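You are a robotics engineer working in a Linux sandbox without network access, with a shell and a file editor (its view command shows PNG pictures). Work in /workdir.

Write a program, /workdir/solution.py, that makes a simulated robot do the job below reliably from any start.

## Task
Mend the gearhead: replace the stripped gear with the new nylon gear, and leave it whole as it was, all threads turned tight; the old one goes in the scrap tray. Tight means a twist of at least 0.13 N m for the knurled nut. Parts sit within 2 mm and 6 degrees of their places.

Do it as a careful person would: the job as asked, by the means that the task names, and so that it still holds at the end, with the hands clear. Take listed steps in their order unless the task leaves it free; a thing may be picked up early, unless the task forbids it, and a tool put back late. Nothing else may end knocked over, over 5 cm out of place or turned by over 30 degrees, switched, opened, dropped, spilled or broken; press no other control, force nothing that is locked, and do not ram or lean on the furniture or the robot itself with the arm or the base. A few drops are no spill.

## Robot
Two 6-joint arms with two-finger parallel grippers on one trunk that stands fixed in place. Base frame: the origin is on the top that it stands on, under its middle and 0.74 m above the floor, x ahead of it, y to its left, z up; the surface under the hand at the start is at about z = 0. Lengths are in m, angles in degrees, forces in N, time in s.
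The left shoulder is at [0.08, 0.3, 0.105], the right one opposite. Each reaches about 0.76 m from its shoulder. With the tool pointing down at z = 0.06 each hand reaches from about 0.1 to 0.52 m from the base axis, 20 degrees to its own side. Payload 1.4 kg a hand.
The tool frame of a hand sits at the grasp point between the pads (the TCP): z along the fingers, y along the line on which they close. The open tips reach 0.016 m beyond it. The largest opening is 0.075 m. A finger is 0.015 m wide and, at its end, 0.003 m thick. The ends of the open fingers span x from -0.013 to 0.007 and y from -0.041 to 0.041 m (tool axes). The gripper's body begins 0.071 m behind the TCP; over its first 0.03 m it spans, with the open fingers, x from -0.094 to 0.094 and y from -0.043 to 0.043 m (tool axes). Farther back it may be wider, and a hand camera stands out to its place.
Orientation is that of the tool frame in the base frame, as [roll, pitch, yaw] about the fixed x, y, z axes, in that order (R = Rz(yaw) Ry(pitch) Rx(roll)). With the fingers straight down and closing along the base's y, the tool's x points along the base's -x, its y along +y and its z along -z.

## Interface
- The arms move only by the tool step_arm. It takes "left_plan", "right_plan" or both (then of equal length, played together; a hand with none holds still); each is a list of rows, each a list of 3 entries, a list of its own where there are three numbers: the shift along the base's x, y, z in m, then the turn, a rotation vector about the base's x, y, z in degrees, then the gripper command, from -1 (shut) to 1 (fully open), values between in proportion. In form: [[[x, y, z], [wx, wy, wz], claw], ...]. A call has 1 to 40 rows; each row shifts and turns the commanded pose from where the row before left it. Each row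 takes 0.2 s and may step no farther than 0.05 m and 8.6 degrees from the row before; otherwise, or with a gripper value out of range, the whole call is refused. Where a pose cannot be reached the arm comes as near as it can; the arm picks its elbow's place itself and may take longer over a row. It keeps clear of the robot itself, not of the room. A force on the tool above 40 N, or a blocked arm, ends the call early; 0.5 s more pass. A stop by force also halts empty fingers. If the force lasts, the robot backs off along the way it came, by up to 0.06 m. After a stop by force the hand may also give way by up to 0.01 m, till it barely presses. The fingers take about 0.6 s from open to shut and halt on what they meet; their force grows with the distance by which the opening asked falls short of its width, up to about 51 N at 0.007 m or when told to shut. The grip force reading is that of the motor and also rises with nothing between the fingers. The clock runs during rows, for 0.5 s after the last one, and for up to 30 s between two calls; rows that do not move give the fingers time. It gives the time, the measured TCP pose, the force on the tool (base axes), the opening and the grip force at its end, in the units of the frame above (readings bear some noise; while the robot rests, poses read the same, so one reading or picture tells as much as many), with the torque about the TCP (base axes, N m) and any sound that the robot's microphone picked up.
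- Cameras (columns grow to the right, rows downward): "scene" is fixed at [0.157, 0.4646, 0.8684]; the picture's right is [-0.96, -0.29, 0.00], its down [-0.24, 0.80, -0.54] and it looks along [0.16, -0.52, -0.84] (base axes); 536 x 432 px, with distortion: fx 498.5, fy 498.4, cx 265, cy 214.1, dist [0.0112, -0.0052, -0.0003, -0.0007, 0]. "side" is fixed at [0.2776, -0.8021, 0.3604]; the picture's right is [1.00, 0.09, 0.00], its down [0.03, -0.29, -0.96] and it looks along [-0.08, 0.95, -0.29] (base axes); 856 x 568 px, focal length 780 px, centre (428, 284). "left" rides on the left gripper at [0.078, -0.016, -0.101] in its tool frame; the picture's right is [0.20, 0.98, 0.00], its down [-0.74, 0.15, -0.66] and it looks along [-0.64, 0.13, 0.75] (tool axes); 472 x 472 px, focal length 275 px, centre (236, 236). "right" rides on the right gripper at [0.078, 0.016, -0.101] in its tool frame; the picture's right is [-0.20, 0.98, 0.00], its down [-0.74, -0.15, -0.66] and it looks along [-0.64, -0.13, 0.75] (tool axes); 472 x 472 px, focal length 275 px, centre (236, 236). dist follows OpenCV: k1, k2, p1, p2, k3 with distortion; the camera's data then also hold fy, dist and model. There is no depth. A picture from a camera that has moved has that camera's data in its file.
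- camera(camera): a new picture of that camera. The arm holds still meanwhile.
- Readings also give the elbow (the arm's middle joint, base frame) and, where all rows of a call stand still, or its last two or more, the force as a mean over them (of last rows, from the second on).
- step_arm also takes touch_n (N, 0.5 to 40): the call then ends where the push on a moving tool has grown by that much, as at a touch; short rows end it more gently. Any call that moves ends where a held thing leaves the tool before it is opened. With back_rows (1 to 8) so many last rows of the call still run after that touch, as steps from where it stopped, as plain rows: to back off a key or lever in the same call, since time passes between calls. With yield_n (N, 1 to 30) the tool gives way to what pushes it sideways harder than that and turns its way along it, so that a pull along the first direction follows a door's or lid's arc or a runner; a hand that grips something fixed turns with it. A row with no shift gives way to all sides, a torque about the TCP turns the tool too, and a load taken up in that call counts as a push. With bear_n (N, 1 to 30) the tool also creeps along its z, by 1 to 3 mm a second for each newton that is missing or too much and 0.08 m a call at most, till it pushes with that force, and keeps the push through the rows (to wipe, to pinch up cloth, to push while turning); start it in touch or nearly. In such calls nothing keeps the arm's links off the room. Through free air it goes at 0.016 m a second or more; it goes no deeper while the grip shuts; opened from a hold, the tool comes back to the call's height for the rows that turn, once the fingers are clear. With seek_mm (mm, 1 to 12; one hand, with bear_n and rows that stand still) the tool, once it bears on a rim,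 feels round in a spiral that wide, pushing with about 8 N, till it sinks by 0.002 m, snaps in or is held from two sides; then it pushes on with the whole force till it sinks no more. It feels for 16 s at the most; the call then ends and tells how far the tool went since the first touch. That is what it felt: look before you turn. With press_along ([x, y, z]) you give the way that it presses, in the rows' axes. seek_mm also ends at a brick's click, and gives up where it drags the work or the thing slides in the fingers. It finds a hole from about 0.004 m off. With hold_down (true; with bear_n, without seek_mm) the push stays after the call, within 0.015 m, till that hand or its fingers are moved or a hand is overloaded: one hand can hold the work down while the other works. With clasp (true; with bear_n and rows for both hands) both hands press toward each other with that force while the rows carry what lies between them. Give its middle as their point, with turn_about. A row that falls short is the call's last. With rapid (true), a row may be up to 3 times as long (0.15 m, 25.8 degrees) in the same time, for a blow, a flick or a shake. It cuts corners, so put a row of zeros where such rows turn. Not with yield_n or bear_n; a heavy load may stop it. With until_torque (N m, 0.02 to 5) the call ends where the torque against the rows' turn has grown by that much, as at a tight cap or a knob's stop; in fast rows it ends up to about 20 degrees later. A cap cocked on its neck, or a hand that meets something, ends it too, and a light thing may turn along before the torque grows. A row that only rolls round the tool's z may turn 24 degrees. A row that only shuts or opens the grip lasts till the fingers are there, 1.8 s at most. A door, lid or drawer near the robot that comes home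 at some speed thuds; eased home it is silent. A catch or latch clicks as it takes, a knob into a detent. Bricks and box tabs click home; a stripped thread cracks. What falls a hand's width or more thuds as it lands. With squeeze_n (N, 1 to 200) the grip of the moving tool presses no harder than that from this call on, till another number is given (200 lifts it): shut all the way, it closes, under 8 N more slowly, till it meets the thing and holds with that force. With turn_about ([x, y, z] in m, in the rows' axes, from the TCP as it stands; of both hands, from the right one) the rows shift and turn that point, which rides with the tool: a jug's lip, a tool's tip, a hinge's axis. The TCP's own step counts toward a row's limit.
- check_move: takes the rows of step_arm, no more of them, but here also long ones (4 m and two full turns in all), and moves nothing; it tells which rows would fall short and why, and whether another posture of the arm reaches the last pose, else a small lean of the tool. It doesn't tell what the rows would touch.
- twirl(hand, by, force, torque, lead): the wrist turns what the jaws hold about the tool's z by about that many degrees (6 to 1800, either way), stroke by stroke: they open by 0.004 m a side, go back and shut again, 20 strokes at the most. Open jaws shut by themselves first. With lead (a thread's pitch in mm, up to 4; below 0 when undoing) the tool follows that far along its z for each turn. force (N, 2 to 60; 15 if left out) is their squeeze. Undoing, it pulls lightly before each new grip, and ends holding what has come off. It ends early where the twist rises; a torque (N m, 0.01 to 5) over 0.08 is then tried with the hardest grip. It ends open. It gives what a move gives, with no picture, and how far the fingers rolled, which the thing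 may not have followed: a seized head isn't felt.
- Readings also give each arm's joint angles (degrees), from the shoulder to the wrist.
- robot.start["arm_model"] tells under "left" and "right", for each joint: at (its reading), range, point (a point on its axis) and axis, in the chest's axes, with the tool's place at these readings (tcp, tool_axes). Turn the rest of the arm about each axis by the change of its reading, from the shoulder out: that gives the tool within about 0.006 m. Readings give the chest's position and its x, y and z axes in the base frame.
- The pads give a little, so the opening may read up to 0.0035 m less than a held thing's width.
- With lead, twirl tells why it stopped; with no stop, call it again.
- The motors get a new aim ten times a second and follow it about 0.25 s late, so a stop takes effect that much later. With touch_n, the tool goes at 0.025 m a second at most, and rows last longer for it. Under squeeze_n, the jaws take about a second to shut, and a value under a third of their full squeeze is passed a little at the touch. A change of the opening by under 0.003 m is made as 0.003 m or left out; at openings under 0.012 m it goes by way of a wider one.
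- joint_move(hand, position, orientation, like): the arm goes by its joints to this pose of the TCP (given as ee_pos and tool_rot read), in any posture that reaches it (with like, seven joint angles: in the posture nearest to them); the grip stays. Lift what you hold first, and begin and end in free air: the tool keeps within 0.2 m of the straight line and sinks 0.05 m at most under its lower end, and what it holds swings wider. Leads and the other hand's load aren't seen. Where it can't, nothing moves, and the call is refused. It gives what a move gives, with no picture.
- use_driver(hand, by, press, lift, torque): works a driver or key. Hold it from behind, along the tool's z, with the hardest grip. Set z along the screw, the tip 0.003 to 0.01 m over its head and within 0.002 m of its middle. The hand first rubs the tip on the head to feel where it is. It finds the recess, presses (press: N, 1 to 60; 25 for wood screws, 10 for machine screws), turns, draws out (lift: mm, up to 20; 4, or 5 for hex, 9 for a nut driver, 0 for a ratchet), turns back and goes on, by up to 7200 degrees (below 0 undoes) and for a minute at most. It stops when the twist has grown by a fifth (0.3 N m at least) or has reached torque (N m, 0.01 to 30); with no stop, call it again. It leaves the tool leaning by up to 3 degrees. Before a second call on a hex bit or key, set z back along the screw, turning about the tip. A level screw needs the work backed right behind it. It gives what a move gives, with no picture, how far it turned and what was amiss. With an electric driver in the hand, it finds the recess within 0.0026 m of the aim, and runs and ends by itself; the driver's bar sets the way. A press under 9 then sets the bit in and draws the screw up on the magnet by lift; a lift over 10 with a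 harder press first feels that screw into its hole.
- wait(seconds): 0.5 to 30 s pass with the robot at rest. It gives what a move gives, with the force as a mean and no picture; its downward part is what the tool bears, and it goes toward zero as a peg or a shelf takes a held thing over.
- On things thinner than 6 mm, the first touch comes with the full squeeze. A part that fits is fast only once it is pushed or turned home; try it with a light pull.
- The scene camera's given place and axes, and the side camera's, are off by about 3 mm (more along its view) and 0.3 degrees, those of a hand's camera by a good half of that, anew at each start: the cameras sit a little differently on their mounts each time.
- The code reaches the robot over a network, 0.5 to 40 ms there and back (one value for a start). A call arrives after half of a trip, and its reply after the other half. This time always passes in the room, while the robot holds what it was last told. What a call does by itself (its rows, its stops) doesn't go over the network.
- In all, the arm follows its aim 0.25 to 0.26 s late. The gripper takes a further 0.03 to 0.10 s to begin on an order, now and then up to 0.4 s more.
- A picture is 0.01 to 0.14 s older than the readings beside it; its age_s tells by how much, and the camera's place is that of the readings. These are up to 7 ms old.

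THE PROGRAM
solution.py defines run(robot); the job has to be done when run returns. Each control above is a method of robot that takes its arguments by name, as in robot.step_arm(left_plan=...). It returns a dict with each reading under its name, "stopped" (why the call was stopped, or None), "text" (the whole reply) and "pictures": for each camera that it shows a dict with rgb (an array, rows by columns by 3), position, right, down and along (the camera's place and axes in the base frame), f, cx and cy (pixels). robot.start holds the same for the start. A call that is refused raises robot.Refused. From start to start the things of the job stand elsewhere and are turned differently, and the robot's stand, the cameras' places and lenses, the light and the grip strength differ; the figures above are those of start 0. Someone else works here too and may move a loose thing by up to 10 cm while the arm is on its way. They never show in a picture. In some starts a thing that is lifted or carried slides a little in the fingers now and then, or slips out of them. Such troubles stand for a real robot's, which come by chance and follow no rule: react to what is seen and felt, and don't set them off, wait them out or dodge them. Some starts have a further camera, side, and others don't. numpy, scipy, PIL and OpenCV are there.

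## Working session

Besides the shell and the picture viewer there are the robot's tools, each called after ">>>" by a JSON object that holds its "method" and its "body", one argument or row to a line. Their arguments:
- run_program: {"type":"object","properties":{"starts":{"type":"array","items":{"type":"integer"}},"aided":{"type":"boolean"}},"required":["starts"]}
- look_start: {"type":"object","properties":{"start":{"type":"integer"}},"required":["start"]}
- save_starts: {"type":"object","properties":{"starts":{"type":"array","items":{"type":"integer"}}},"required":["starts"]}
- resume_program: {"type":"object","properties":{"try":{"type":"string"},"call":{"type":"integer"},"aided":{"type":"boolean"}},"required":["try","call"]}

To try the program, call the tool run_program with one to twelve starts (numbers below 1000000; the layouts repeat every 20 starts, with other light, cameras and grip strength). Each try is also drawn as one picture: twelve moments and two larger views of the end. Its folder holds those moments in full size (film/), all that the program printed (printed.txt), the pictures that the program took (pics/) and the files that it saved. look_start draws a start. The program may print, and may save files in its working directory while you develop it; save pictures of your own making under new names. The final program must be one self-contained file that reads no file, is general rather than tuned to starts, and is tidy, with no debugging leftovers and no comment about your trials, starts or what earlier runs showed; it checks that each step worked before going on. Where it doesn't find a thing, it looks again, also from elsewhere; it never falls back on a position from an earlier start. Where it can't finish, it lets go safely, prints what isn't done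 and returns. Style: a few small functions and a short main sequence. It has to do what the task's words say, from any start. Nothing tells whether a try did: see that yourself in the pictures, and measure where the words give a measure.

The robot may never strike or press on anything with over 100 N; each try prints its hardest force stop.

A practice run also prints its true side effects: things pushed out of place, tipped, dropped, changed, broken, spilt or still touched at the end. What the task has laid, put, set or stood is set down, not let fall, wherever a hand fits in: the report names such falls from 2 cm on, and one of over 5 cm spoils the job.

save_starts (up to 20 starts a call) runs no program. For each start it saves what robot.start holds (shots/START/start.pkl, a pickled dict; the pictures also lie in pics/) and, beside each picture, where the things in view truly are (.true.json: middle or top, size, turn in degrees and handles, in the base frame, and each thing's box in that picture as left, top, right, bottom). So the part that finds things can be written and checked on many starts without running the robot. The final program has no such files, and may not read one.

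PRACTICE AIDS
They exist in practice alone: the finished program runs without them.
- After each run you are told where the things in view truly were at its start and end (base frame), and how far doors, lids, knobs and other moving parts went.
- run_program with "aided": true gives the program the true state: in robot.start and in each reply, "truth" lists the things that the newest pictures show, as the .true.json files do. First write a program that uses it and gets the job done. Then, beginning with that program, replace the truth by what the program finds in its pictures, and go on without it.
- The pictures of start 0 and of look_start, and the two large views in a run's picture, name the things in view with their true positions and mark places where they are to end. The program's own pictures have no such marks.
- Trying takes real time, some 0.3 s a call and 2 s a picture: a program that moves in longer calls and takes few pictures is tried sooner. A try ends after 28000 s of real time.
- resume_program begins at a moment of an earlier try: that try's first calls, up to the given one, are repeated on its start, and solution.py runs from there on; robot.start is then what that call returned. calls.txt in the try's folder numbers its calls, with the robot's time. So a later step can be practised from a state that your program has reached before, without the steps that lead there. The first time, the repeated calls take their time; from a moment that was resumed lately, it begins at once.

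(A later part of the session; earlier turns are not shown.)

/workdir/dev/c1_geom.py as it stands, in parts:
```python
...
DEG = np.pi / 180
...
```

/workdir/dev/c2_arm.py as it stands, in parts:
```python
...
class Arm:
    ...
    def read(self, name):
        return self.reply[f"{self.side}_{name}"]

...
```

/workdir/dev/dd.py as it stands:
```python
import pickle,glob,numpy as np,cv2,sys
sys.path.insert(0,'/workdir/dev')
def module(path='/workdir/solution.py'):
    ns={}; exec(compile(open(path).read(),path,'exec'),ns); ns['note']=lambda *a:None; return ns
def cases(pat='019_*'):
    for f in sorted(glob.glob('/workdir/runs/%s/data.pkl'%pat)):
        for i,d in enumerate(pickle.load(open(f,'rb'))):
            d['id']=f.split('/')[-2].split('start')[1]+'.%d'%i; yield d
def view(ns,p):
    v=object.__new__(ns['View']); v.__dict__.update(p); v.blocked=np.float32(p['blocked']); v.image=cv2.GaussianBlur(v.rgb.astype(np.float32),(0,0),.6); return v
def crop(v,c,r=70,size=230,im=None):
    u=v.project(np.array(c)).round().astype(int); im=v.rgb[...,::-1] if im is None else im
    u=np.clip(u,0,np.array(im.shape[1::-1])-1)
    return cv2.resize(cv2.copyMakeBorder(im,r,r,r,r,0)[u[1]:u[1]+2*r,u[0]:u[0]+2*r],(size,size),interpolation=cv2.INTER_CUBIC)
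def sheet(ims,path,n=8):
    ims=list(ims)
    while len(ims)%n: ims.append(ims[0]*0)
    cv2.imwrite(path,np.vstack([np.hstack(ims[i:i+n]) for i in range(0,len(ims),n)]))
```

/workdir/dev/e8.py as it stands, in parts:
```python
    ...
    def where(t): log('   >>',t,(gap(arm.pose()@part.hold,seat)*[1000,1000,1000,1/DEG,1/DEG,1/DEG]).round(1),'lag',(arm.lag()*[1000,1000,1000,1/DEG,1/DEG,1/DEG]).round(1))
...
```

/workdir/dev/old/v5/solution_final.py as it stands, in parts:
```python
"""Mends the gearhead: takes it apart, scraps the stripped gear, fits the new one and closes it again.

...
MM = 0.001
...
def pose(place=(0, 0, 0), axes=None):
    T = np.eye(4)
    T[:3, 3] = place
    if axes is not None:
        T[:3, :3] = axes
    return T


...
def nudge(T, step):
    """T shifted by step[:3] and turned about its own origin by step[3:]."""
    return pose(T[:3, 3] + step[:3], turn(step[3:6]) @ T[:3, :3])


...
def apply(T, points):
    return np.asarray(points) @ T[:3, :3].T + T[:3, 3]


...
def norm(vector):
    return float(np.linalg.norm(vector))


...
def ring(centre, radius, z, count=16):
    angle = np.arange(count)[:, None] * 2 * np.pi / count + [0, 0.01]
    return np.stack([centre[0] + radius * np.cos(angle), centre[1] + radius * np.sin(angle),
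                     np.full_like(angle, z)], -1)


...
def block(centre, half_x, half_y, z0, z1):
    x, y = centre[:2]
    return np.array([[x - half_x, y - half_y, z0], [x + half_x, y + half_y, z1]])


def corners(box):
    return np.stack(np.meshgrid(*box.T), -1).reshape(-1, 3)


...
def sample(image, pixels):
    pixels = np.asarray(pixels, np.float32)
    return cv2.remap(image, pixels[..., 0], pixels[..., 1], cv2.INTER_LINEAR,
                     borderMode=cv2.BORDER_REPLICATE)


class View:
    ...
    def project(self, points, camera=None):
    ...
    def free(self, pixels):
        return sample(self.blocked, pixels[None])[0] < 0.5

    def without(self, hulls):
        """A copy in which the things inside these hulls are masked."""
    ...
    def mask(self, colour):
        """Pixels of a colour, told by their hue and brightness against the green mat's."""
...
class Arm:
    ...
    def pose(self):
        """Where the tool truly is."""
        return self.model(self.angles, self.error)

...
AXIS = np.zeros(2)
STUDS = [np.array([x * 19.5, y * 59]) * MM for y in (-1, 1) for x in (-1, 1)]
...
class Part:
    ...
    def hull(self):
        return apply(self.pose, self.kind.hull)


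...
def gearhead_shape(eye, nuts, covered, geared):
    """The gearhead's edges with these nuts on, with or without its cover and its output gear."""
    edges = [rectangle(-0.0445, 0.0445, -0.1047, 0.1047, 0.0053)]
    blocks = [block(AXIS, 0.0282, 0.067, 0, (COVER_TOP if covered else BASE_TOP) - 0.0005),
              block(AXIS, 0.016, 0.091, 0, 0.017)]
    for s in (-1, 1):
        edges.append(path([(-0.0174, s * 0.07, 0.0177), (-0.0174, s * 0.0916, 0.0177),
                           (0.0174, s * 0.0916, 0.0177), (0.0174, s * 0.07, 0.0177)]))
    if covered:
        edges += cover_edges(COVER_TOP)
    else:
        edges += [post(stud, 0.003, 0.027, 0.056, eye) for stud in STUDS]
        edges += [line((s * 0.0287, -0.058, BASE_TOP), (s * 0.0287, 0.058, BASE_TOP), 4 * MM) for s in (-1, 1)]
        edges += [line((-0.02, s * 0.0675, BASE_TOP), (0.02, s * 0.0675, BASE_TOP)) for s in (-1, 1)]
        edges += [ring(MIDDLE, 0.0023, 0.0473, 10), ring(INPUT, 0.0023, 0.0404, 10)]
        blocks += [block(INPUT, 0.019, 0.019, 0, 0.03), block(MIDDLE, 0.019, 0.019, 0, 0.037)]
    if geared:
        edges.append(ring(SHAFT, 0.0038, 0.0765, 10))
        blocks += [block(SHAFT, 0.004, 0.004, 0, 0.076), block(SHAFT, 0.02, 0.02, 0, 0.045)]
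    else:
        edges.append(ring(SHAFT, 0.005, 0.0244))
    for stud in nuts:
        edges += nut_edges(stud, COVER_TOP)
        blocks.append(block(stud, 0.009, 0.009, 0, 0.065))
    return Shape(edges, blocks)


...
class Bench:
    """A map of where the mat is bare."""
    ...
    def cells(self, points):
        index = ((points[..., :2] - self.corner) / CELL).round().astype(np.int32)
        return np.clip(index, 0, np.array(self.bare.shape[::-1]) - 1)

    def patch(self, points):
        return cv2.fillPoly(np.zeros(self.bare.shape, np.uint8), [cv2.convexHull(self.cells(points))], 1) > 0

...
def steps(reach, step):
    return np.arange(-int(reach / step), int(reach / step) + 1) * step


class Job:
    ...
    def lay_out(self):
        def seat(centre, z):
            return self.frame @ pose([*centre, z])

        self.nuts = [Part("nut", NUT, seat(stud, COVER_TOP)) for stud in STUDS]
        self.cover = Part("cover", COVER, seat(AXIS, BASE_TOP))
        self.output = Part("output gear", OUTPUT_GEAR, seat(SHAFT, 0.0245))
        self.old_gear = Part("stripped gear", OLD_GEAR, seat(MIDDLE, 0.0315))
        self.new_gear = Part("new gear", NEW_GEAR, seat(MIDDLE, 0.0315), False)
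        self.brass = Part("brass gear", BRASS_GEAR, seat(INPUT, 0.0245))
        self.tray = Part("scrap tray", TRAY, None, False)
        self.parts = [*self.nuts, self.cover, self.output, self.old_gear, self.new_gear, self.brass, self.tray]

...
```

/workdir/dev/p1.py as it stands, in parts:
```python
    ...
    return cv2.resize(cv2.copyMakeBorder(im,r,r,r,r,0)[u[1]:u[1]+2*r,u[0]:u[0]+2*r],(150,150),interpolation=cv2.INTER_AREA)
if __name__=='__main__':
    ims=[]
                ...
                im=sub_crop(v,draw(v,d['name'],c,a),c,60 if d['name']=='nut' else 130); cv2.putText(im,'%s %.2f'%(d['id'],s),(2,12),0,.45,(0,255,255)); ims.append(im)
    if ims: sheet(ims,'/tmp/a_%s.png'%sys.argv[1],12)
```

View /tmp/o.png

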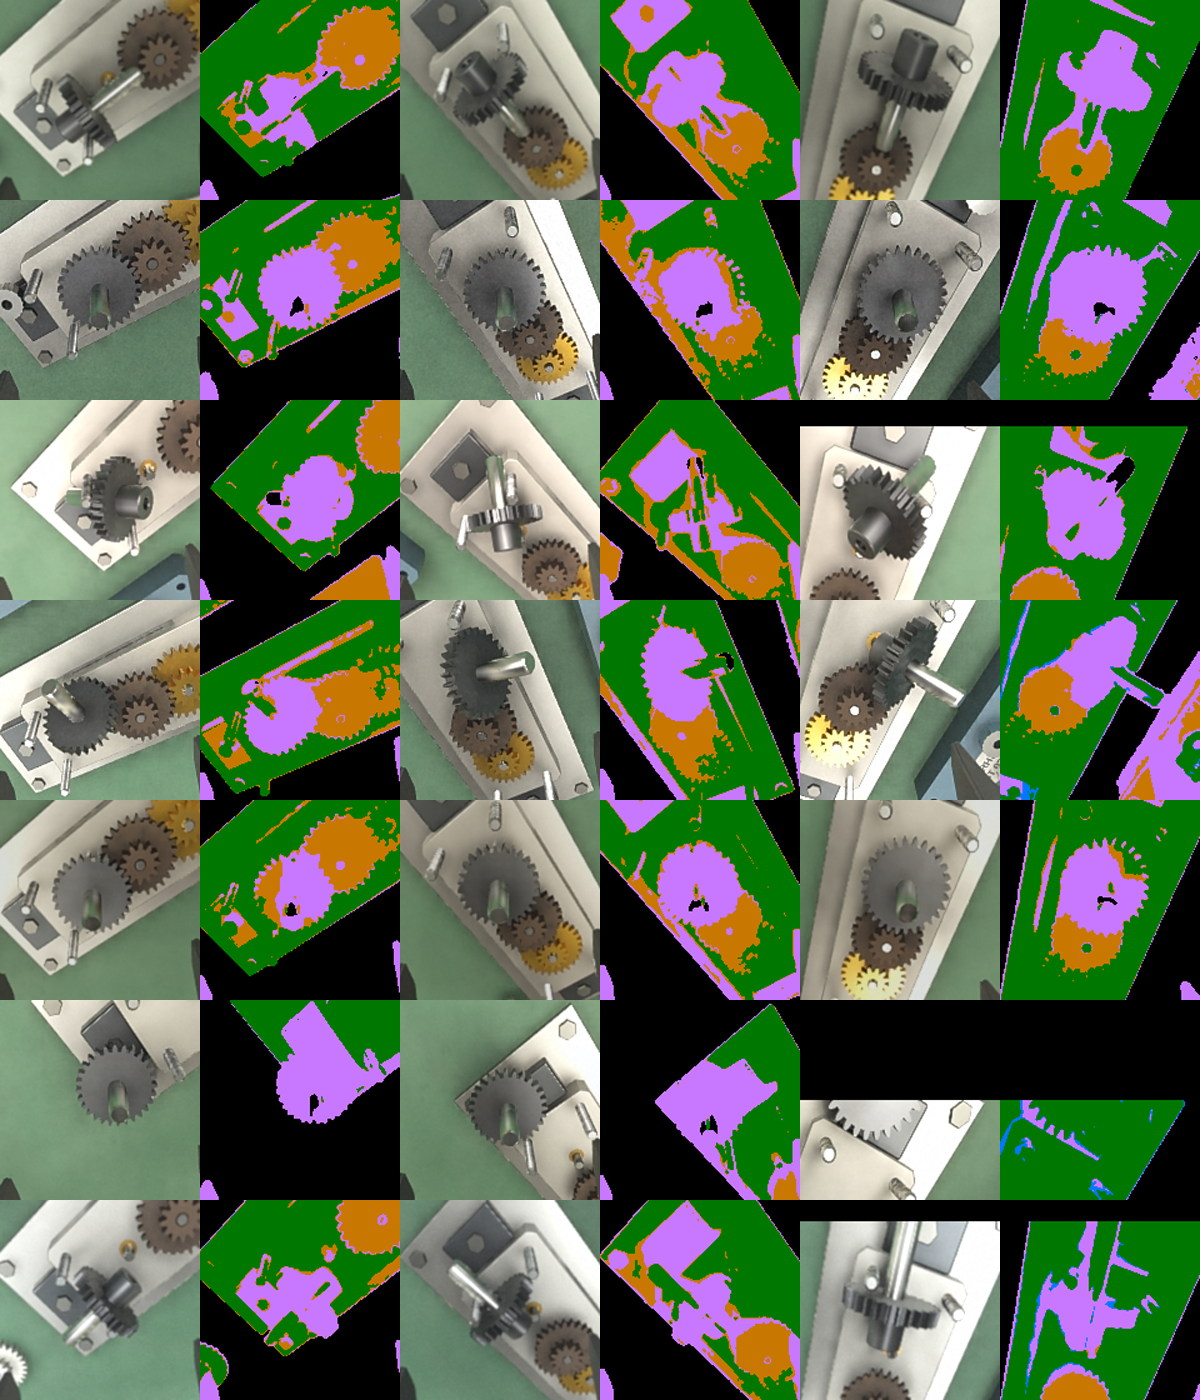

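```bash
cd /workdir/dev; cat > p2.py <<'E'
from dd import *
import time
from scipy.optimize import minimize
ns=module('/workdir/dev/old/v5/solution_final.py'); globals().update({k:v for k,v in ns.items() if not k.startswith('__') and k not in('run','log','load','save')})
def drum(r,z0,z1,c=AXIS): return np.vstack([ring(c,r*MM,z*MM,14)[:,0] for z in(z0,z1)])
BOD={'nut':[drum(9.3,3,13),drum(5.6,0,3)],'output gear':[drum(21.5,14.7,20.7),drum(7.6,0,14.7),drum(3.8,20.7,52)],'new gear':[drum(20,0,5.7),drum(9.5,5.7,14.8)],
 'cover':[corners(block(AXIS,.029,.068,0,.029))],'brass gear':[drum(20,0,5.7),drum(9.5,5.7,12.8)]}
BOD['stripped gear']=BOD['new gear']
P=dict(n=60000,top=200,starts=6,thr=.15,soft=.25,shaft=0,nv=5,pen=1.)
def tones(v):
    light=np.log(cv2.GaussianBlur(v.image,(0,0),.6)+6)
    tone=np.dstack([light[...,[0,2]]-light[...,[1]],light[...,0]])
    mat=tone[(tone[...,:2].sum(2)<-.27)&(tone[...,:2].max(2)<0)]
    return np.moveaxis(tone-np.median(mat,0),2,0)
def known(d):
    F=d['frame']; H={'pale':[apply(F,corners(b)) for b in (block(AXIS,.0445,.1047,0,.006),block(AXIS,.029,.068,0,.024))],'blue':[],'brown':[]}
    H['steel']=[apply(F,corners(block((0,s*.08),.0175,.012,.006,.02))) for s in(-1,1)]+[apply(F,drum(3,24,63,s)) for s in STUDS]
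    for i,(n,T,f,s) in enumerate(d['parts']):
        if T is not None and i!=d['index'] and n!='scrap tray':
            H[{'cover':'blue','nut':'steel','output gear':'steel','new gear':'pale'}.get(n,'brown')]+=[apply(T,b) for b in BOD[n]]
    return H
def evidence(v,name,H):
    red,blue,bright=tones(v); other=v.mask('other'); allh=sum(H.values(),[])
    inside=lambda hulls: v.without(hulls).blocked>0
    if name=='cover': e=np.where(v.mask('blue')>0,1,np.where(other>0,-.3,-1))
    else:
        e=np.where(inside(allh),np.minimum(2*other-1,0),2*other-1)
        if name=='output gear':
            own=np.where((other>0)&(np.abs(red-blue)<.2),np.clip((P['thr']-bright)/P['soft'],-1,1),-1)
            own=np.where(inside(H['steel']),np.minimum(own,0),own)
            e=np.where(inside(allh),own,e)
    return np.float32(e*(1-v.blocked))
def find(d,views,near,reach):
    name=d['name']; bench=Bench(); H=known(d); bodies=BOD[name]; mid=bodies[0].mean(0); bodies=[b-mid for b in bodies]
    shown=bodies[:2]; hull=np.vstack(bodies)
    relief=np.zeros(bench.bare.shape,np.float32)
    for h in sum(H.values(),[]):
        if np.ptp(h[:,0])>.01: relief=np.maximum(relief,bench.patch(h)*np.float32(h[:,2].max()))
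    ground=d['bare']|(cv2.dilate(relief,np.ones((5,5)))>0)
    E=[evidence(v,name,H) for v in views]
    step=3*MM; g=steps(reach,step); corner=np.array([near[0]+g[0],near[1]+g[0],0])
    vox=np.moveaxis(np.mgrid[:len(g),:len(g),:36],0,3)*step+corner
    vol=sum(sample(cv2.GaussianBlur(e,(0,0),1.5),v.project(vox.reshape(len(g),-1,3))) for v,e in zip(views,E)).reshape(vox.shape[:3])/len(views)
    vol[~ground[tuple(bench.cells(vox).transpose(3,0,1,2)[::-1])]]=0
    rng=np.random.default_rng(0)
    w=np.maximum(vol-.3,0).ravel()**2
    if not w.sum(): return 0,None
    C=vox.reshape(-1,3)[rng.choice(len(w),P['n'],p=w/w.sum())]; R=Rotation.random(P['n'],random_state=0).as_matrix()
    if name=='cover': R[R[:,2,2]<0,:,1:]*=-1
    pts=np.vstack(shown)*.85
    if name=='cover': pts=np.stack(np.meshgrid([-.025,0,.025],np.linspace(-.06,.06,5),[-.011,.011]),-1).reshape(-1,3)
    idx=np.clip(((C[:,None]+np.einsum('nij,pj->npi',R,pts,optimize=True)-corner)/step).round().astype(int),0,np.array(vol.shape)-1)
    s=vol[idx[...,0],idx[...,1],idx[...,2]].mean(1)
    low=C[:,2]+(R[:,2]@hull.T).min(1); s-=np.maximum(-low-.003,0)*50
    size=np.ptp(bodies[0],axis=0).max(); unit=np.prod(np.sort(np.ptp(bodies[0],axis=0))[1:])*len(views)
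    lo,hi=cv2.erode(relief,np.ones((3,3))),cv2.dilate(relief,np.ones((3,3)))
    def score(T,full=False):
        total=area=0; world=[apply(T,b) for b in bodies]
        for v,e in zip(views,E):
            px=[v.project(b) for b in world[:2+P['shaft']]]; a=np.vstack(px); x0,y0=np.clip(a.min(0),0,470).astype(int); x1,y1=np.clip(a.max(0),0,470).astype(int)+2
            m=np.zeros((y1-y0,x1-x0),np.uint8)
            for p in px: cv2.fillConvexPoly(m,cv2.convexHull(np.int32((p-[x0,y0])*8)),255,cv2.LINE_8,3)
            k=(norm(T[:3,3]-v.pose[:3,3])*.9/v.focal[0])**2/255
            total+=(e[y0:y1,x0:x1]*m).sum()*k; area+=((1-v.blocked[y0:y1,x0:x1])*m).sum()*k
        W=np.vstack(world); c=tuple(bench.cells(W).T[::-1])
        off=max((lo[c]-W[:,2]).max()-.003*(hi[c].max()>0),(W[:,2]-hi[c]).min()-.02*(hi[c].max()>0),0)
        if full: return total/unit,total/(area+1e-9),off*1000
        return total/unit-P['pen']*off/size
    cand=[pose(C[i],R[i]) for i in np.argsort(-s)[:P['top']]]
    cand.sort(key=score,reverse=True); best=[]
    for T in cand[:P['starts']]:
        sc=np.repeat([size*.12,.3],3); f=score(T)
        for k in np.geomspace(1,.06,350):
            U=nudge(T,rng.normal(size=6)*sc*k*(rng.random(6)<.5)); u=score(U)
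            if u>f: T,f=U,u
        best.append((f,T))
    f,T=max(best,key=first)
    return score(T,True),T@pose(-mid)
def draw(v,name,T):
    im=v.rgb[...,::-1].copy()
    for b in BOD[name]: cv2.polylines(im,[cv2.convexHull(np.int32(v.project(apply(T,b))*8))],True,(0,0,255),1,cv2.LINE_AA,3)
    return im
if __name__=='__main__':
    ims=[]
    for x in sys.argv[2:]: k,v=x.split('='); P[k]=eval(v)
    for d in cases():
        t=d['truth']
        if not t or t['centre'][2]<0 or sys.argv[1] not in d['name']: continue
        if d['name']=='nut' and t['centre'][2]>.01: continue
        views=[view(ns,p) for p in d['close']+d['after']]; tc=np.array(t['centre'])
        views=[v for v in views if v.free(v.project(tc)[None])[0]][:P['nv']]
        if len(views)<2: continue
        t0=time.time(); s,T=find(d,views,tc+[.021,-.032,0],.13)
        if T is None: print(d['id'],'none'); continue
        mid=apply(T,[0,0,np.vstack(BOD[d['name']])[:,2].max()/2]); e=norm(mid-tc)*1000; tilt=np.degrees(np.arccos(T[2,2]))
        bad=e>6 or abs(tilt-t['tilt'])>15
        print(d['id'],d['name'],'v',len(views),'z%d'%(tc[2]*1000),'score',np.round(s,2),'err %.1f tilt %d/%d t %.1f'%(e,tilt,t['tilt'],time.time()-t0),'BAD'*int(bad),flush=True)
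        if bad or d['name']!='nut':
            for v in (views*2)[:4]:
                im=crop(v,mid,{'nut':30,'cover':150}.get(d['name'],70),160,draw(v,d['name'],T)); cv2.putText(im,'%s %.2f'%(d['id'],s[0]),(2,12),0,.45,(0,255,255)); ims.append(im)
    if ims: sheet(ims,'/tmp/a_%s.png'%sys.argv[1],8)
E
(OMP_NUM_THREADS=1 python3 p2.py gear > /tmp/g.txt 2>&1; OMP_NUM_THREADS=1 python3 p2.py cover >> /tmp/g.txt 2>&1) & OMP_NUM_THREADS=1 python3 p2.py nut; wait; cat /tmp/g.txt
```

```text
0.0 nut v 4 z7 score [0.94 0.76 0.01] err 4.5 tilt 121/0 t 0.8 BAD
1.1 nut v 2 z9 score [1.04 1.   0.01] err 64.1 tilt 121/90 t 0.5 BAD
12.2 nut v 2 z9 score [0.44 0.61 0.01] err 1.5 tilt 104/90 t 0.5 
12.3 nut v 3 z7 score [1.16 0.98 9.34] err 189.7 tilt 111/180 t 0.6 BAD
13.0 nut v 2 z7 score [1.11 0.77 0.01] err 4.4 tilt 135/180 t 0.5 BAD
13.1 nut v 2 z7 score [0.99 1.   0.  ] err 17.5 tilt 13/0 t 0.5 BAD
16.1 nut v 2 z7 score [1.2  0.97 4.72] err 176.5 tilt 124/180 t 0.5 BAD
19.1 nut v 3 z7 score [0.84 1.   0.08] err 122.9 tilt 62/180 t 0.6 BAD
19.3 nut v 3 z9 score [0.79 0.99 0.  ] err 214.0 tilt 54/90 t 0.6 BAD
2.1 nut v 5 z7 score [0.94 0.84 0.  ] err 10.4 tilt 128/180 t 0.9 BAD
4.1 nut v 3 z9 score [ 1.02  0.93 35.7 ] err 195.5 tilt 110/90 t 0.6 BAD
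4.2 nut v 4 z9 score [0.36 0.37 0.02] err 2.4 tilt 92/90 t 0.7 
4.3 nut v 3 z7 score [0.76 0.69 0.  ] err 3.2 tilt 77/180 t 0.6 BAD
8.2 nut v 2 z9 score [0.43 0.52 0.01] err 7.8 tilt 94/90 t 0.5 BAD
0.4 output gear v 5 z45 score [0.96 0.99 0.02] err 202.6 tilt 120/97 t 1.0 BAD
0.5 new gear v 3 z8 score [0.92 1.   0.05] err 178.9 tilt 133/0 t 0.6 BAD
1.4 output gear v 5 z51 score [0.62 0.78 0.  ] err 3.6 tilt 3/0 t 0.9 
1.5 new gear v 4 z8 score [0.95 0.98 0.01] err 201.7 tilt 112/0 t 0.7 BAD
13.4 output gear v 5 z40 score [0.65 0.97 0.02] err 226.1 tilt 147/123 t 0.9 BAD
13.5 new gear v 5 z10 score [0.68 0.77 0.  ] err 5.5 tilt 8/161 t 0.9 BAD
16.4 output gear v 5 z49 score [0.52 0.74 0.  ] err 16.3 tilt 48/54 t 0.9 BAD
16.5 new gear v 4 z8 score [0.97 1.   0.03] err 163.4 tilt 45/0 t 0.7 BAD
19.4 output gear v 5 z51 score [0.75 1.   0.01] err 191.9 tilt 139/0 t 0.9 BAD
19.5 new gear v 4 z8 score [1.   0.98 0.05] err 4.8 tilt 1/0 t 0.8 
2.4 output gear v 3 z44 score [0.48 0.66 0.  ] err 19.4 tilt 70/0 t 0.6 BAD
2.5 stripped gear v 5 z39 score [0.44 0.99 0.02] err 228.0 tilt 102/0 t 0.8 BAD
2.6 new gear v 3 z8 score [0.79 0.98 0.06] err 8.8 tilt 178/180 t 0.6 BAD
8.4 output gear v 5 z46 score [0.87 0.99 0.05] err 199.2 tilt 57/90 t 0.8 BAD
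8.5 new gear v 3 z8 score [0.77 0.99 0.02] err 7.3 tilt 4/0 t 0.6 BAD
12.4 cover v 5 z41 score [0.68 0.61 0.  ] err 11.1 tilt 1/0 t 1.1 BAD
4.4 cover v 5 z76 score [0.69 0.68 0.  ] err 8.9 tilt 8/0 t 1.1 BAD
```

View /tmp/a_gear.png

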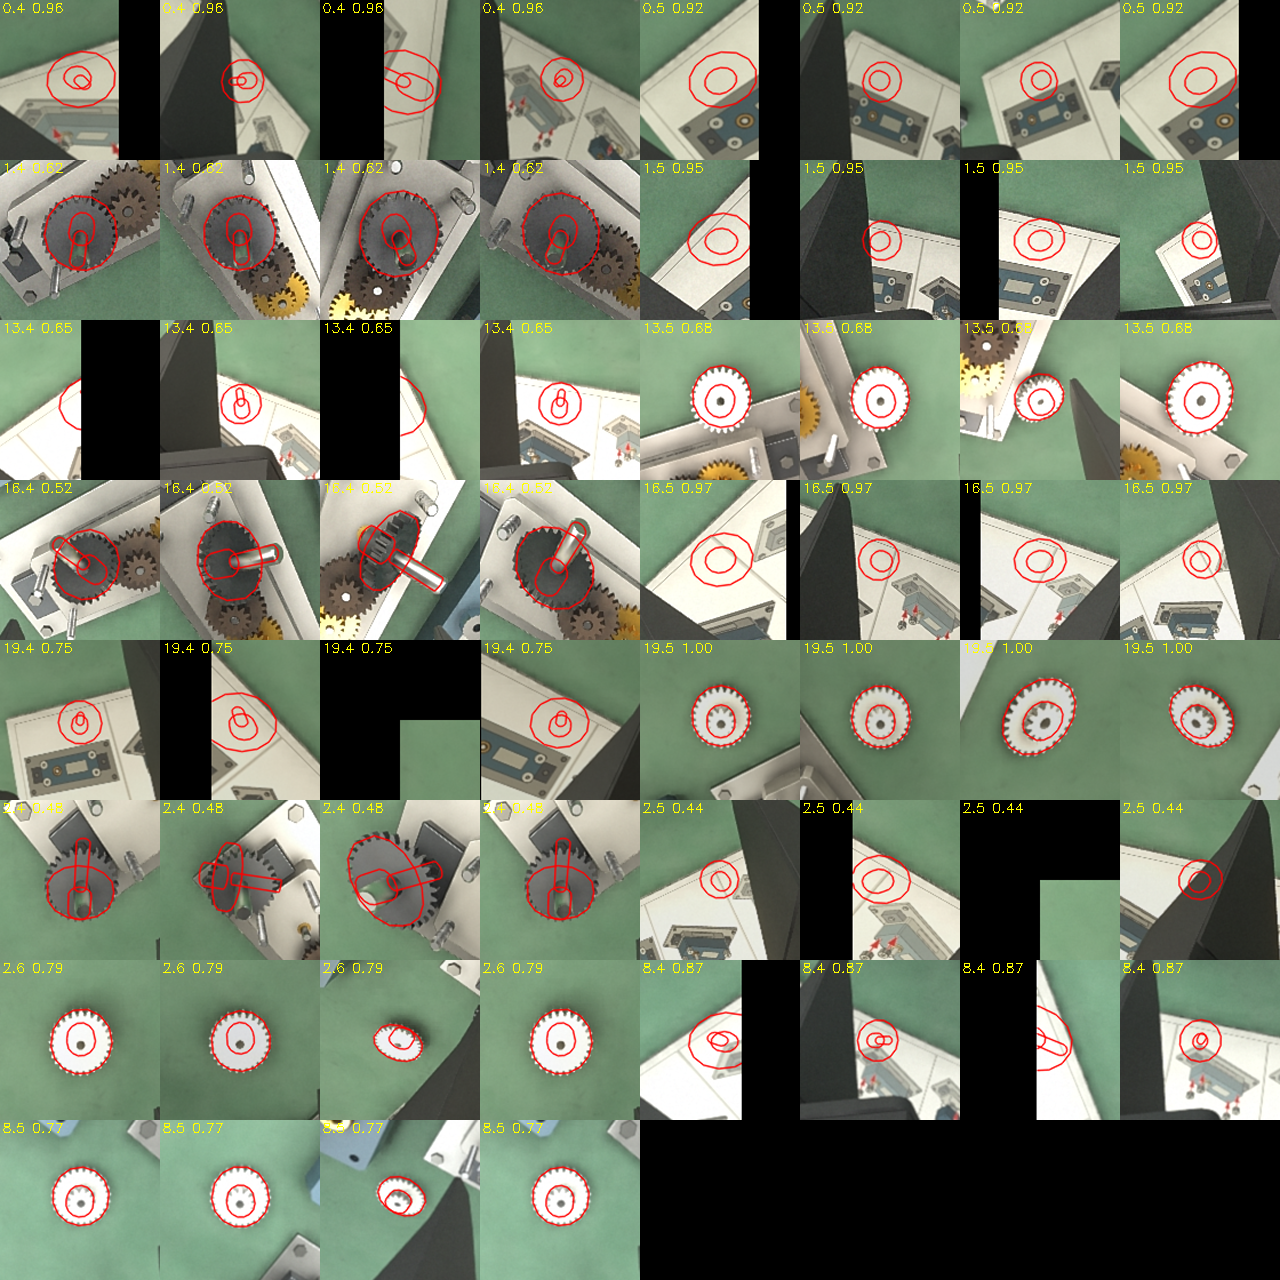

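View /tmp/a_nut.png

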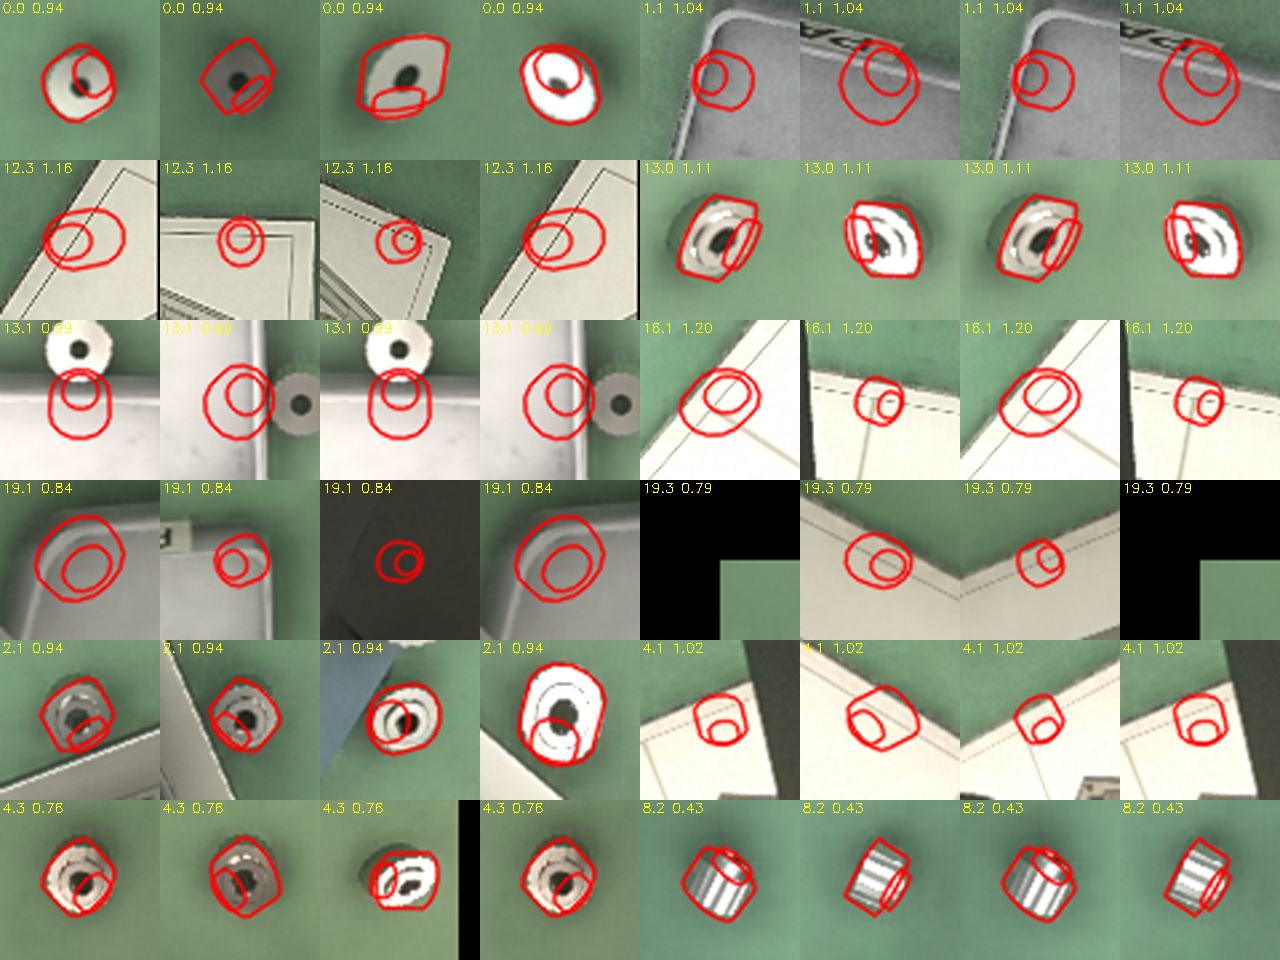

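```bash
cd /workdir/dev; python3 - <<'E'
s=open('p2.py').read()
s=s.replace("def evidence(v,name,H):","""def clutter(v,bare,bench):
    rays=np.dstack([(np.moveaxis(np.mgrid[:472,:472][::-1],0,2)-v.centre)/v.focal,np.ones((472,472))])@v.pose[:3,:3].T
    c=bench.cells(v.pose[:3,3]-rays*v.pose[2,3]/np.minimum(rays[...,2:],-1e-3))
    return cv2.erode(np.uint8(bare),np.ones((3,3)))[c[...,1],c[...,0]]==0
REST={'nut':[0,90,180],'output gear':[0,45,120],'new gear':[0,180],'stripped gear':[0,180],'cover':[0]}
def evidence(v,name,H,cl):""")
s=s.replace("e=np.where(inside(allh),np.minimum(2*other-1,0),2*other-1)","e=np.where(inside(allh)|cl,other-1,2*other-1)")
s=s.replace("E=[evidence(v,name,H) for v in views]","E=[evidence(v,name,H,clutter(v,d['bare0'],bench)) for v in views]")
s=s.replace("        if full: return","        if hi[c].max()==0: off+=size*.5*np.abs(np.arccos(np.clip(T[2,2],-1,1))-np.array(REST[name])*DEG).min()\n        if full: return")
s=s.replace("        t0=time.time(); s,T","        d['bare0']=d['bare']\n        t0=time.time(); s,T")
s=s.replace("bad=e>6 or","bad=e>12 or")
open('p2.py','w').write(s)
E
(OMP_NUM_THREADS=1 python3 p2.py gear > /tmp/g.txt 2>&1; OMP_NUM_THREADS=1 python3 p2.py cover >> /tmp/g.txt 2>&1) & OMP_NUM_THREADS=1 python3 p2.py nut; wait; cat /tmp/g.txt
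```

```text
0.0 nut v 4 z7 score [0.88 0.76 0.12] err 3.7 tilt 90/0 t 0.9 BAD
1.1 nut v 2 z9 score [0.46 0.55 0.21] err 1.7 tilt 89/90 t 0.5 
12.2 nut v 2 z9 score [0.36 0.45 0.17] err 1.4 tilt 90/90 t 0.5 
12.3 nut v 3 z7 score [0.57 0.56 0.05] err 3.9 tilt 0/180 t 0.6 BAD
13.0 nut v 2 z7 score [1.08 0.71 0.16] err 2.5 tilt 90/180 t 0.5 BAD
13.1 nut v 2 z7 score [0.54 0.58 0.07] err 137.8 tilt 89/0 t 0.5 BAD
16.1 nut v 2 z7 score [0.69 0.81 0.06] err 17.0 tilt 89/180 t 0.5 BAD
19.1 nut v 3 z7 score [0.57 0.54 0.04] err 7.2 tilt 89/180 t 0.7 BAD
19.3 nut v 3 z9 score [0.39 0.48 0.  ] err 4.1 tilt 115/90 t 0.6 BAD
2.1 nut v 5 z7 score [0.94 0.84 0.  ] err 10.3 tilt 129/180 t 0.9 BAD
4.1 nut v 3 z9 score [0.37 0.49 0.  ] err 5.7 tilt 79/90 t 0.6 
4.2 nut v 4 z9 score [0.35 0.34 0.02] err 2.0 tilt 89/90 t 0.8 
4.3 nut v 3 z7 score [0.72 0.66 0.02] err 3.6 tilt 89/180 t 0.7 BAD
8.2 nut v 2 z9 score [0.42 0.51 0.03] err 8.2 tilt 89/90 t 0.5 
0.4 output gear v 5 z45 score [0.31 0.65 0.  ] err 3.4 tilt 98/97 t 1.1 
0.5 new gear v 3 z8 score [0.78 0.99 0.05] err 1.5 tilt 0/0 t 0.6 
1.4 output gear v 5 z51 score [0.62 0.78 0.  ] err 3.5 tilt 8/0 t 1.0 
1.5 new gear v 4 z8 score [0.83 0.97 0.1 ] err 1.2 tilt 0/0 t 0.8 
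13.4 output gear v 5 z40 score [0.39 0.62 0.  ] err 6.4 tilt 127/123 t 1.0 
13.5 new gear v 5 z10 score [0.62 0.71 0.  ] err 2.5 tilt 168/161 t 1.0 
16.4 output gear v 5 z49 score [0.52 0.74 0.  ] err 16.3 tilt 49/54 t 1.0 BAD
16.5 new gear v 4 z8 score [0.77 0.97 0.04] err 15.9 tilt 0/0 t 0.8 BAD
19.4 output gear v 5 z51 score [0.43 0.55 0.  ] err 5.4 tilt 7/0 t 1.0 
19.5 new gear v 4 z8 score [1.   0.98 0.16] err 5.0 tilt 0/0 t 0.8 
2.4 output gear v 3 z44 score [0.48 0.67 0.  ] err 19.6 tilt 71/0 t 0.7 BAD
2.5 stripped gear v 5 z39 score [0.03 0.05 0.01] err 53.0 tilt 101/0 t 0.9 BAD
2.6 new gear v 3 z8 score [0.79 0.99 0.09] err 8.9 tilt 179/180 t 0.6 
8.4 output gear v 5 z46 score [0.26 0.58 0.  ] err 7.4 tilt 91/90 t 0.9 
8.5 new gear v 3 z8 score [0.77 0.99 0.26] err 8.1 tilt 0/0 t 0.6 
12.4 cover v 5 z41 score [0.68 0.61 0.  ] err 11.1 tilt 1/0 t 1.1 
4.4 cover v 5 z76 score [0.69 0.68 0.  ] err 8.9 tilt 8/0 t 1.2 
```

View /tmp/a_gear.png

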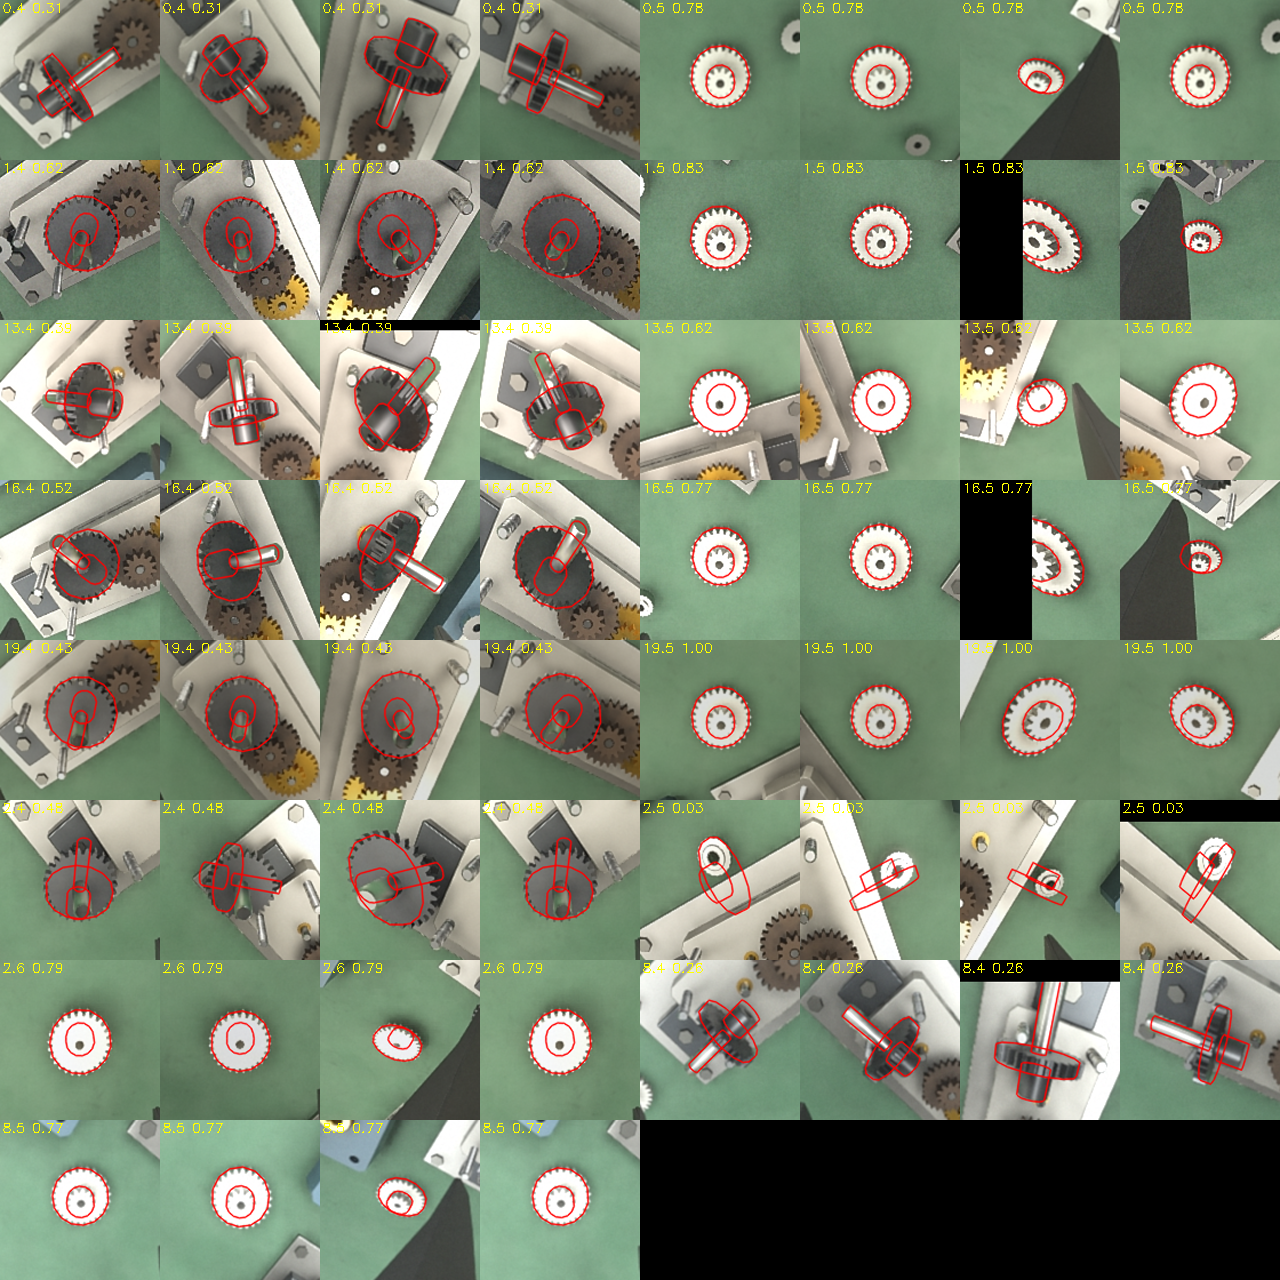

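```bash
cd /workdir/dev; python3 - <<'E'
s=open('p2.py').read()
a=s.index("    if name=='cover': e=np.where"); b=s.index("    return np.float32(e*(1-v.blocked))")
s=s[:a]+"""    e=np.where(inside(allh)|cl,other-1,2*other-1)
    if name in('output gear','cover','stripped gear'):
        own=np.where(other>0,np.clip((P['thr']-bright)/P['soft'],-1,1),-1)
        rest=inside(H['pale'][2:]+H['blue']+H['brown']+H['steel'])
        e=np.where(inside(H['pale'][:2]),np.minimum(own,1-rest),e)
"""+s[b:]
s=s.replace("bad=e>12 or","bad=e>18 or")
open('p2.py','w').write(s)
E
for o in "soft=.25" "soft=.01" "soft=.01 thr=.05" "soft=.01 thr=.1 starts=12"; do echo "== $o"; (OMP_NUM_THREADS=1 python3 p2.py put $o > /tmp/g.txt 2>&1) & OMP_NUM_THREADS=1 python3 p2.py cover $o;  OMP_NUM_THREADS=1 python3 p2.py strip $o; wait; cat /tmp/g.txt; done
```

```text
== soft=.25
12.4 cover v 5 z41 score [0.05 0.05 0.  ] err 6.6 tilt 38/0 t 1.2 BAD
4.4 cover v 5 z76 score [0.34 0.45 0.  ] err 39.1 tilt 84/0 t 1.1 BAD
2.5 stripped gear v 5 z39 score [0.48 0.63 0.  ] err 10.4 tilt 4/0 t 1.1 
0.4 output gear v 5 z45 score [0.31 0.66 0.  ] err 3.8 tilt 98/97 t 1.2 
1.4 output gear v 5 z51 score [0.5  0.63 0.02] err 3.8 tilt 2/0 t 1.1 
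13.4 output gear v 5 z40 score [0.4  0.61 0.  ] err 8.2 tilt 133/123 t 1.1 
16.4 output gear v 5 z49 score [0.44 0.63 0.  ] err 17.2 tilt 50/54 t 1.0 
19.4 output gear v 5 z51 score [0.26 0.43 0.  ] err 14.3 tilt 119/0 t 1.0 BAD
2.4 output gear v 3 z44 score [0.49 0.52 0.  ] err 13.0 tilt 21/0 t 0.7 BAD
8.4 output gear v 5 z46 score [0.26 0.58 0.  ] err 7.2 tilt 91/90 t 0.9 
== soft=.01
12.4 cover v 5 z41 score [0.15 0.14 0.  ] err 8.6 tilt 14/0 t 1.2 
4.4 cover v 5 z76 score [0.35 0.46 0.  ] err 40.9 tilt 93/0 t 1.1 BAD
2.5 stripped gear v 5 z39 score [0.53 0.7  0.  ] err 9.9 tilt 5/0 t 1.0 
0.4 output gear v 5 z45 score [0.32 0.68 0.  ] err 3.6 tilt 99/97 t 1.0 
1.4 output gear v 5 z51 score [0.56 0.71 0.  ] err 3.6 tilt 3/0 t 1.0 
13.4 output gear v 5 z40 score [0.4  0.63 0.  ] err 8.2 tilt 131/123 t 1.0 
16.4 output gear v 5 z49 score [0.44 0.64 0.  ] err 17.2 tilt 51/54 t 1.0 
19.4 output gear v 5 z51 score [0.38 0.49 0.  ] err 6.0 tilt 9/0 t 1.0 
2.4 output gear v 3 z44 score [0.52 0.71 0.  ] err 19.6 tilt 69/0 t 0.7 BAD
8.4 output gear v 5 z46 score [0.27 0.6  0.  ] err 7.6 tilt 90/90 t 1.0 
== soft=.01 thr=.05
12.4 cover v 5 z41 score [0.01 0.01 0.57] err 18.8 tilt 67/0 t 1.1 BAD
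4.4 cover v 5 z76 score [0.33 0.42 0.  ] err 35.4 tilt 84/0 t 1.1 BAD
2.5 stripped gear v 5 z39 score [0.46 0.62 0.  ] err 9.4 tilt 12/0 t 1.1 
0.4 output gear v 5 z45 score [0.26 0.57 0.  ] err 2.8 tilt 97/97 t 1.1 
1.4 output gear v 5 z51 score [0.49 0.62 0.  ] err 3.6 tilt 8/0 t 1.0 
13.4 output gear v 5 z40 score [0.36 0.59 0.  ] err 5.3 tilt 127/123 t 1.0 
16.4 output gear v 5 z49 score [0.4  0.62 0.  ] err 16.7 tilt 56/54 t 1.0 
19.4 output gear v 5 z51 score [0.2  0.39 0.  ] err 12.8 tilt 73/0 t 1.0 BAD
2.4 output gear v 3 z44 score [0.47 0.65 0.  ] err 19.6 tilt 70/0 t 0.7 BAD
8.4 output gear v 5 z46 score [0.22 0.49 0.  ] err 6.9 tilt 90/90 t 0.9 
== soft=.01 thr=.1 starts=12
12.4 cover v 5 z41 score [0.14 0.12 0.  ] err 8.3 tilt 4/0 t 2.0 
4.4 cover v 5 z76 score [0.34 0.46 0.  ] err 35.8 tilt 85/0 t 1.8 BAD
2.5 stripped gear v 5 z39 score [0.51 0.68 0.  ] err 10.0 tilt 6/0 t 1.5 
0.4 output gear v 5 z45 score [0.29 0.62 0.  ] err 3.7 tilt 98/97 t 1.7 
1.4 output gear v 5 z51 score [0.54 0.68 0.  ] err 3.9 tilt 1/0 t 1.6 
13.4 output gear v 5 z40 score [0.38 0.6  0.  ] err 7.6 tilt 130/123 t 1.6 
16.4 output gear v 5 z49 score [0.42 0.63 0.  ] err 16.7 tilt 54/54 t 1.6 
19.4 output gear v 5 z51 score [0.27 0.38 0.  ] err 10.0 tilt 43/0 t 1.6 BAD
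2.4 output gear v 3 z44 score [0.52 0.55 0.  ] err 12.6 tilt 21/0 t 1.0 BAD
8.4 output gear v 5 z46 score [0.25 0.55 0.  ] err 6.9 tilt 92/90 t 1.4 
```

```bash
cd /workdir/dev; cat ed.py; sed -n '/def search/,/return best/p' c1_geom.py | sed -n 18,28p; cat fake.py | head -80
```

```text
def sub(f,a,b):
    s=open(f).read(); assert s.count(a)==1,(f,a,s.count(a)); open(f,'w').write(s.replace(a,b))
def cut(f,a,b,new):
    s=open(f).read(); i=s.index(a); j=s.index(b,i) if b else len(s); open(f,'w').write(s[:i]+new+s[j:])
            rim = apply(spun(yaw), kind.rim)
            edge, out = places[:, None] + rim[:, 0], np.pad(normals(rim), ((0, 0), (0, 1)))
            outside = edge + kind.margin * out
            outside[((self.pose[:3, 3] - edge) * out).sum(2) > 0, 2] = near[2]
            (seen, filled), (seen_round, spilt) = cover(edge - kind.margin * out), cover(outside, ground)
            score = (filled - spilt) * np.minimum(np.minimum(seen, 1.3 * seen_round) / 0.6, 1)
            if score.max() > best[0]:
                best = score.max(), level(places[score > score.max() - 0.01][:9].mean(0), yaw)
        return best
"""kinematic stand-in: checks row limits and reach for all layouts"""
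import sys,os,copy,time; sys.path.insert(0,'/workdir/dev')
import numpy as np,cv2,lay,devtools,off
from scipy.spatial.transform import Rotation as Ro
os.makedirs('/tmp/off',exist_ok=True); os.chdir('/tmp/off')
src=open('/workdir/solution.py').read(); ims=[]
for s in map(int,sys.argv[1:]) if sys.argv[1:] else range(20):
    ns={}; exec(compile(src,'/workdir/solution.py','exec'),ns); st=lay.start(s); J={}
    ns['Spy']=lambda r,*a:r; ns['note']=lambda *a:None
    oi=ns['Job'].__init__
    def ini(self,r): oi(self,r); J['job']=self
    ns['Job'].__init__=ini
    def loc(self,*a): self.fixes+=1; return True
    ns['Arm'].locate=loc; ns['Arm'].find_mount=lambda s:True
    def sight(self,arm):
        arm.fixes+=1; self.taken=np.zeros_like(self.bench.bare); R.pics+=1; self.view=ns['View'](st['pictures']['scene'])
        return True
    ns['Job'].sight=sight; ns['Job'].check_hold=lambda *a:None; ns['Job'].measure=lambda s,p,n,r:n
    def hunt(self,p):
        n={'new gear':'new nylon gear'}.get(p.name,p.name); T=lay.truth(s); print('HUNT',n,end=' '); yield ns['level']([*T[n]['centre'][:2],0],np.radians(T[n]['yaw']))
    ns['Job'].hunt=hunt; ns['Job'].spot=lambda s,p:True; ns['Arm'].holds=lambda s,k:True
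    ns['checkpoint']=lambda *a:None; ns['log']=lambda *a:None
    osv=ns['Job'].survey
    def sv(self):
        osv(self); T=lay.truth(s)
        for p,n in((self.tray,'scrap tray'),(self.new_gear,'new nylon gear')):
            if p.pose is None: p.pose=ns['level']([*T[n]['centre'][:2],0],np.radians(T[n]['yaw']))
    ns['Job'].survey=sv
    def pull(self):
        f=sys._getframe(1); return f.f_code.co_name=='undo' and f.f_locals['self'].turned>2060*np.pi/180
    ns['Arm'].pull=pull
    ot=ns['Wrench'].turn
    def tn(self,r): ot(self,r); return max(0,self.turned-2060*np.pi/180)*.065
    ns['Wrench'].turn=tn
    osd=ns['Job'].set_down; leans=[]
    def sd(self,arm,tool,h=0.):
        leans.append('%s:%s%.0f'%(arm.load.name[:3],arm.side[0],arm.lean(tool)*57.3)); osd(self,arm,tool,h)
    ns['Job'].set_down=sd
    ol=ns['Job'].line_up
    def lu(self,arm,seat):
        leans.append('>%s:%s%.0f'%(arm.load.name[:3],arm.side[0],arm.lean(ns['raised'](seat,arm.load.kind.entry+.003)@np.linalg.inv(arm.load.hold))*57.3)); ol(self,arm,seat)
    ns['Job'].line_up=lu
    class R:
        start=st; cur=dict(st); t=0; pics=0; lean=0; track=[]
        class Refused(Exception): pass
        def camera(s,camera): return st
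        def step_arm(s,rapid=False,**kw):
            for side in('left','right'):
                pl=kw.get(side+'_plan')
                if pl is None: continue
                assert 1<=len(pl)<=40
                p=np.array(R.cur[side+'_ee_pos']); M=Ro.from_euler('xyz',R.cur[side+'_tool_rot'],True)
                for d,w,g in pl:
                    k=3 if rapid else 1
                    assert np.linalg.norm(d)<=.05*k and np.linalg.norm(w)<=8.6*k and -1<=g<=1
                    p=p+d; M=Ro.from_rotvec(w,degrees=True)*M; R.t+=.2; R.track.append(p)
                    R.lean=max(R.lean,np.degrees(np.arccos(min(1,-M.as_matrix()[2,2]))))
                R.t+=.5; R.cur=dict(R.cur); R.cur[side+'_ee_pos']=p.tolist(); R.cur[side+'_tool_rot']=M.as_euler('xyz',True).tolist()
                R.cur['stopped']=None; o=(g+1)*.0375
                if o<.005:
                    f=sys._getframe(1); o=.0175
                    while f:
                        if 'cover' in f.f_code.co_name: o=.057
                        f=f.f_back
                R.cur[side+'_opening']=o
            return R.cur
    t=time.time(); print(s,end=' '); ns['run'](R()); job=J['job']
    print('sim %.0f pics %d lean %.0f cpu %.1f'%(R.t,R.pics,R.lean,time.time()-t),*leans)
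    H=job.bench.heights(job.hulls()); im=cv2.applyColorMap(np.uint8(np.clip(H/.08,0,1)*255),cv2.COLORMAP_VIRIDIS)
    for c in job.bench.cells(np.array(R.track)): im[c[1],c[0]]=(0,0,255)
    im=cv2.resize(im[40:260,20:170].transpose(1,0,2)[::-1,::-1],None,fx=1.7,fy=1.7,interpolation=cv2.INTER_NEAREST); cv2.putText(im,str(s),(5,20),0,.7,(0,0,0),2); ims.append(np.pad(im,((0,4),(0,4),(0,0))))
off.tile(ims,'/workdir/pics/z1.png')
```

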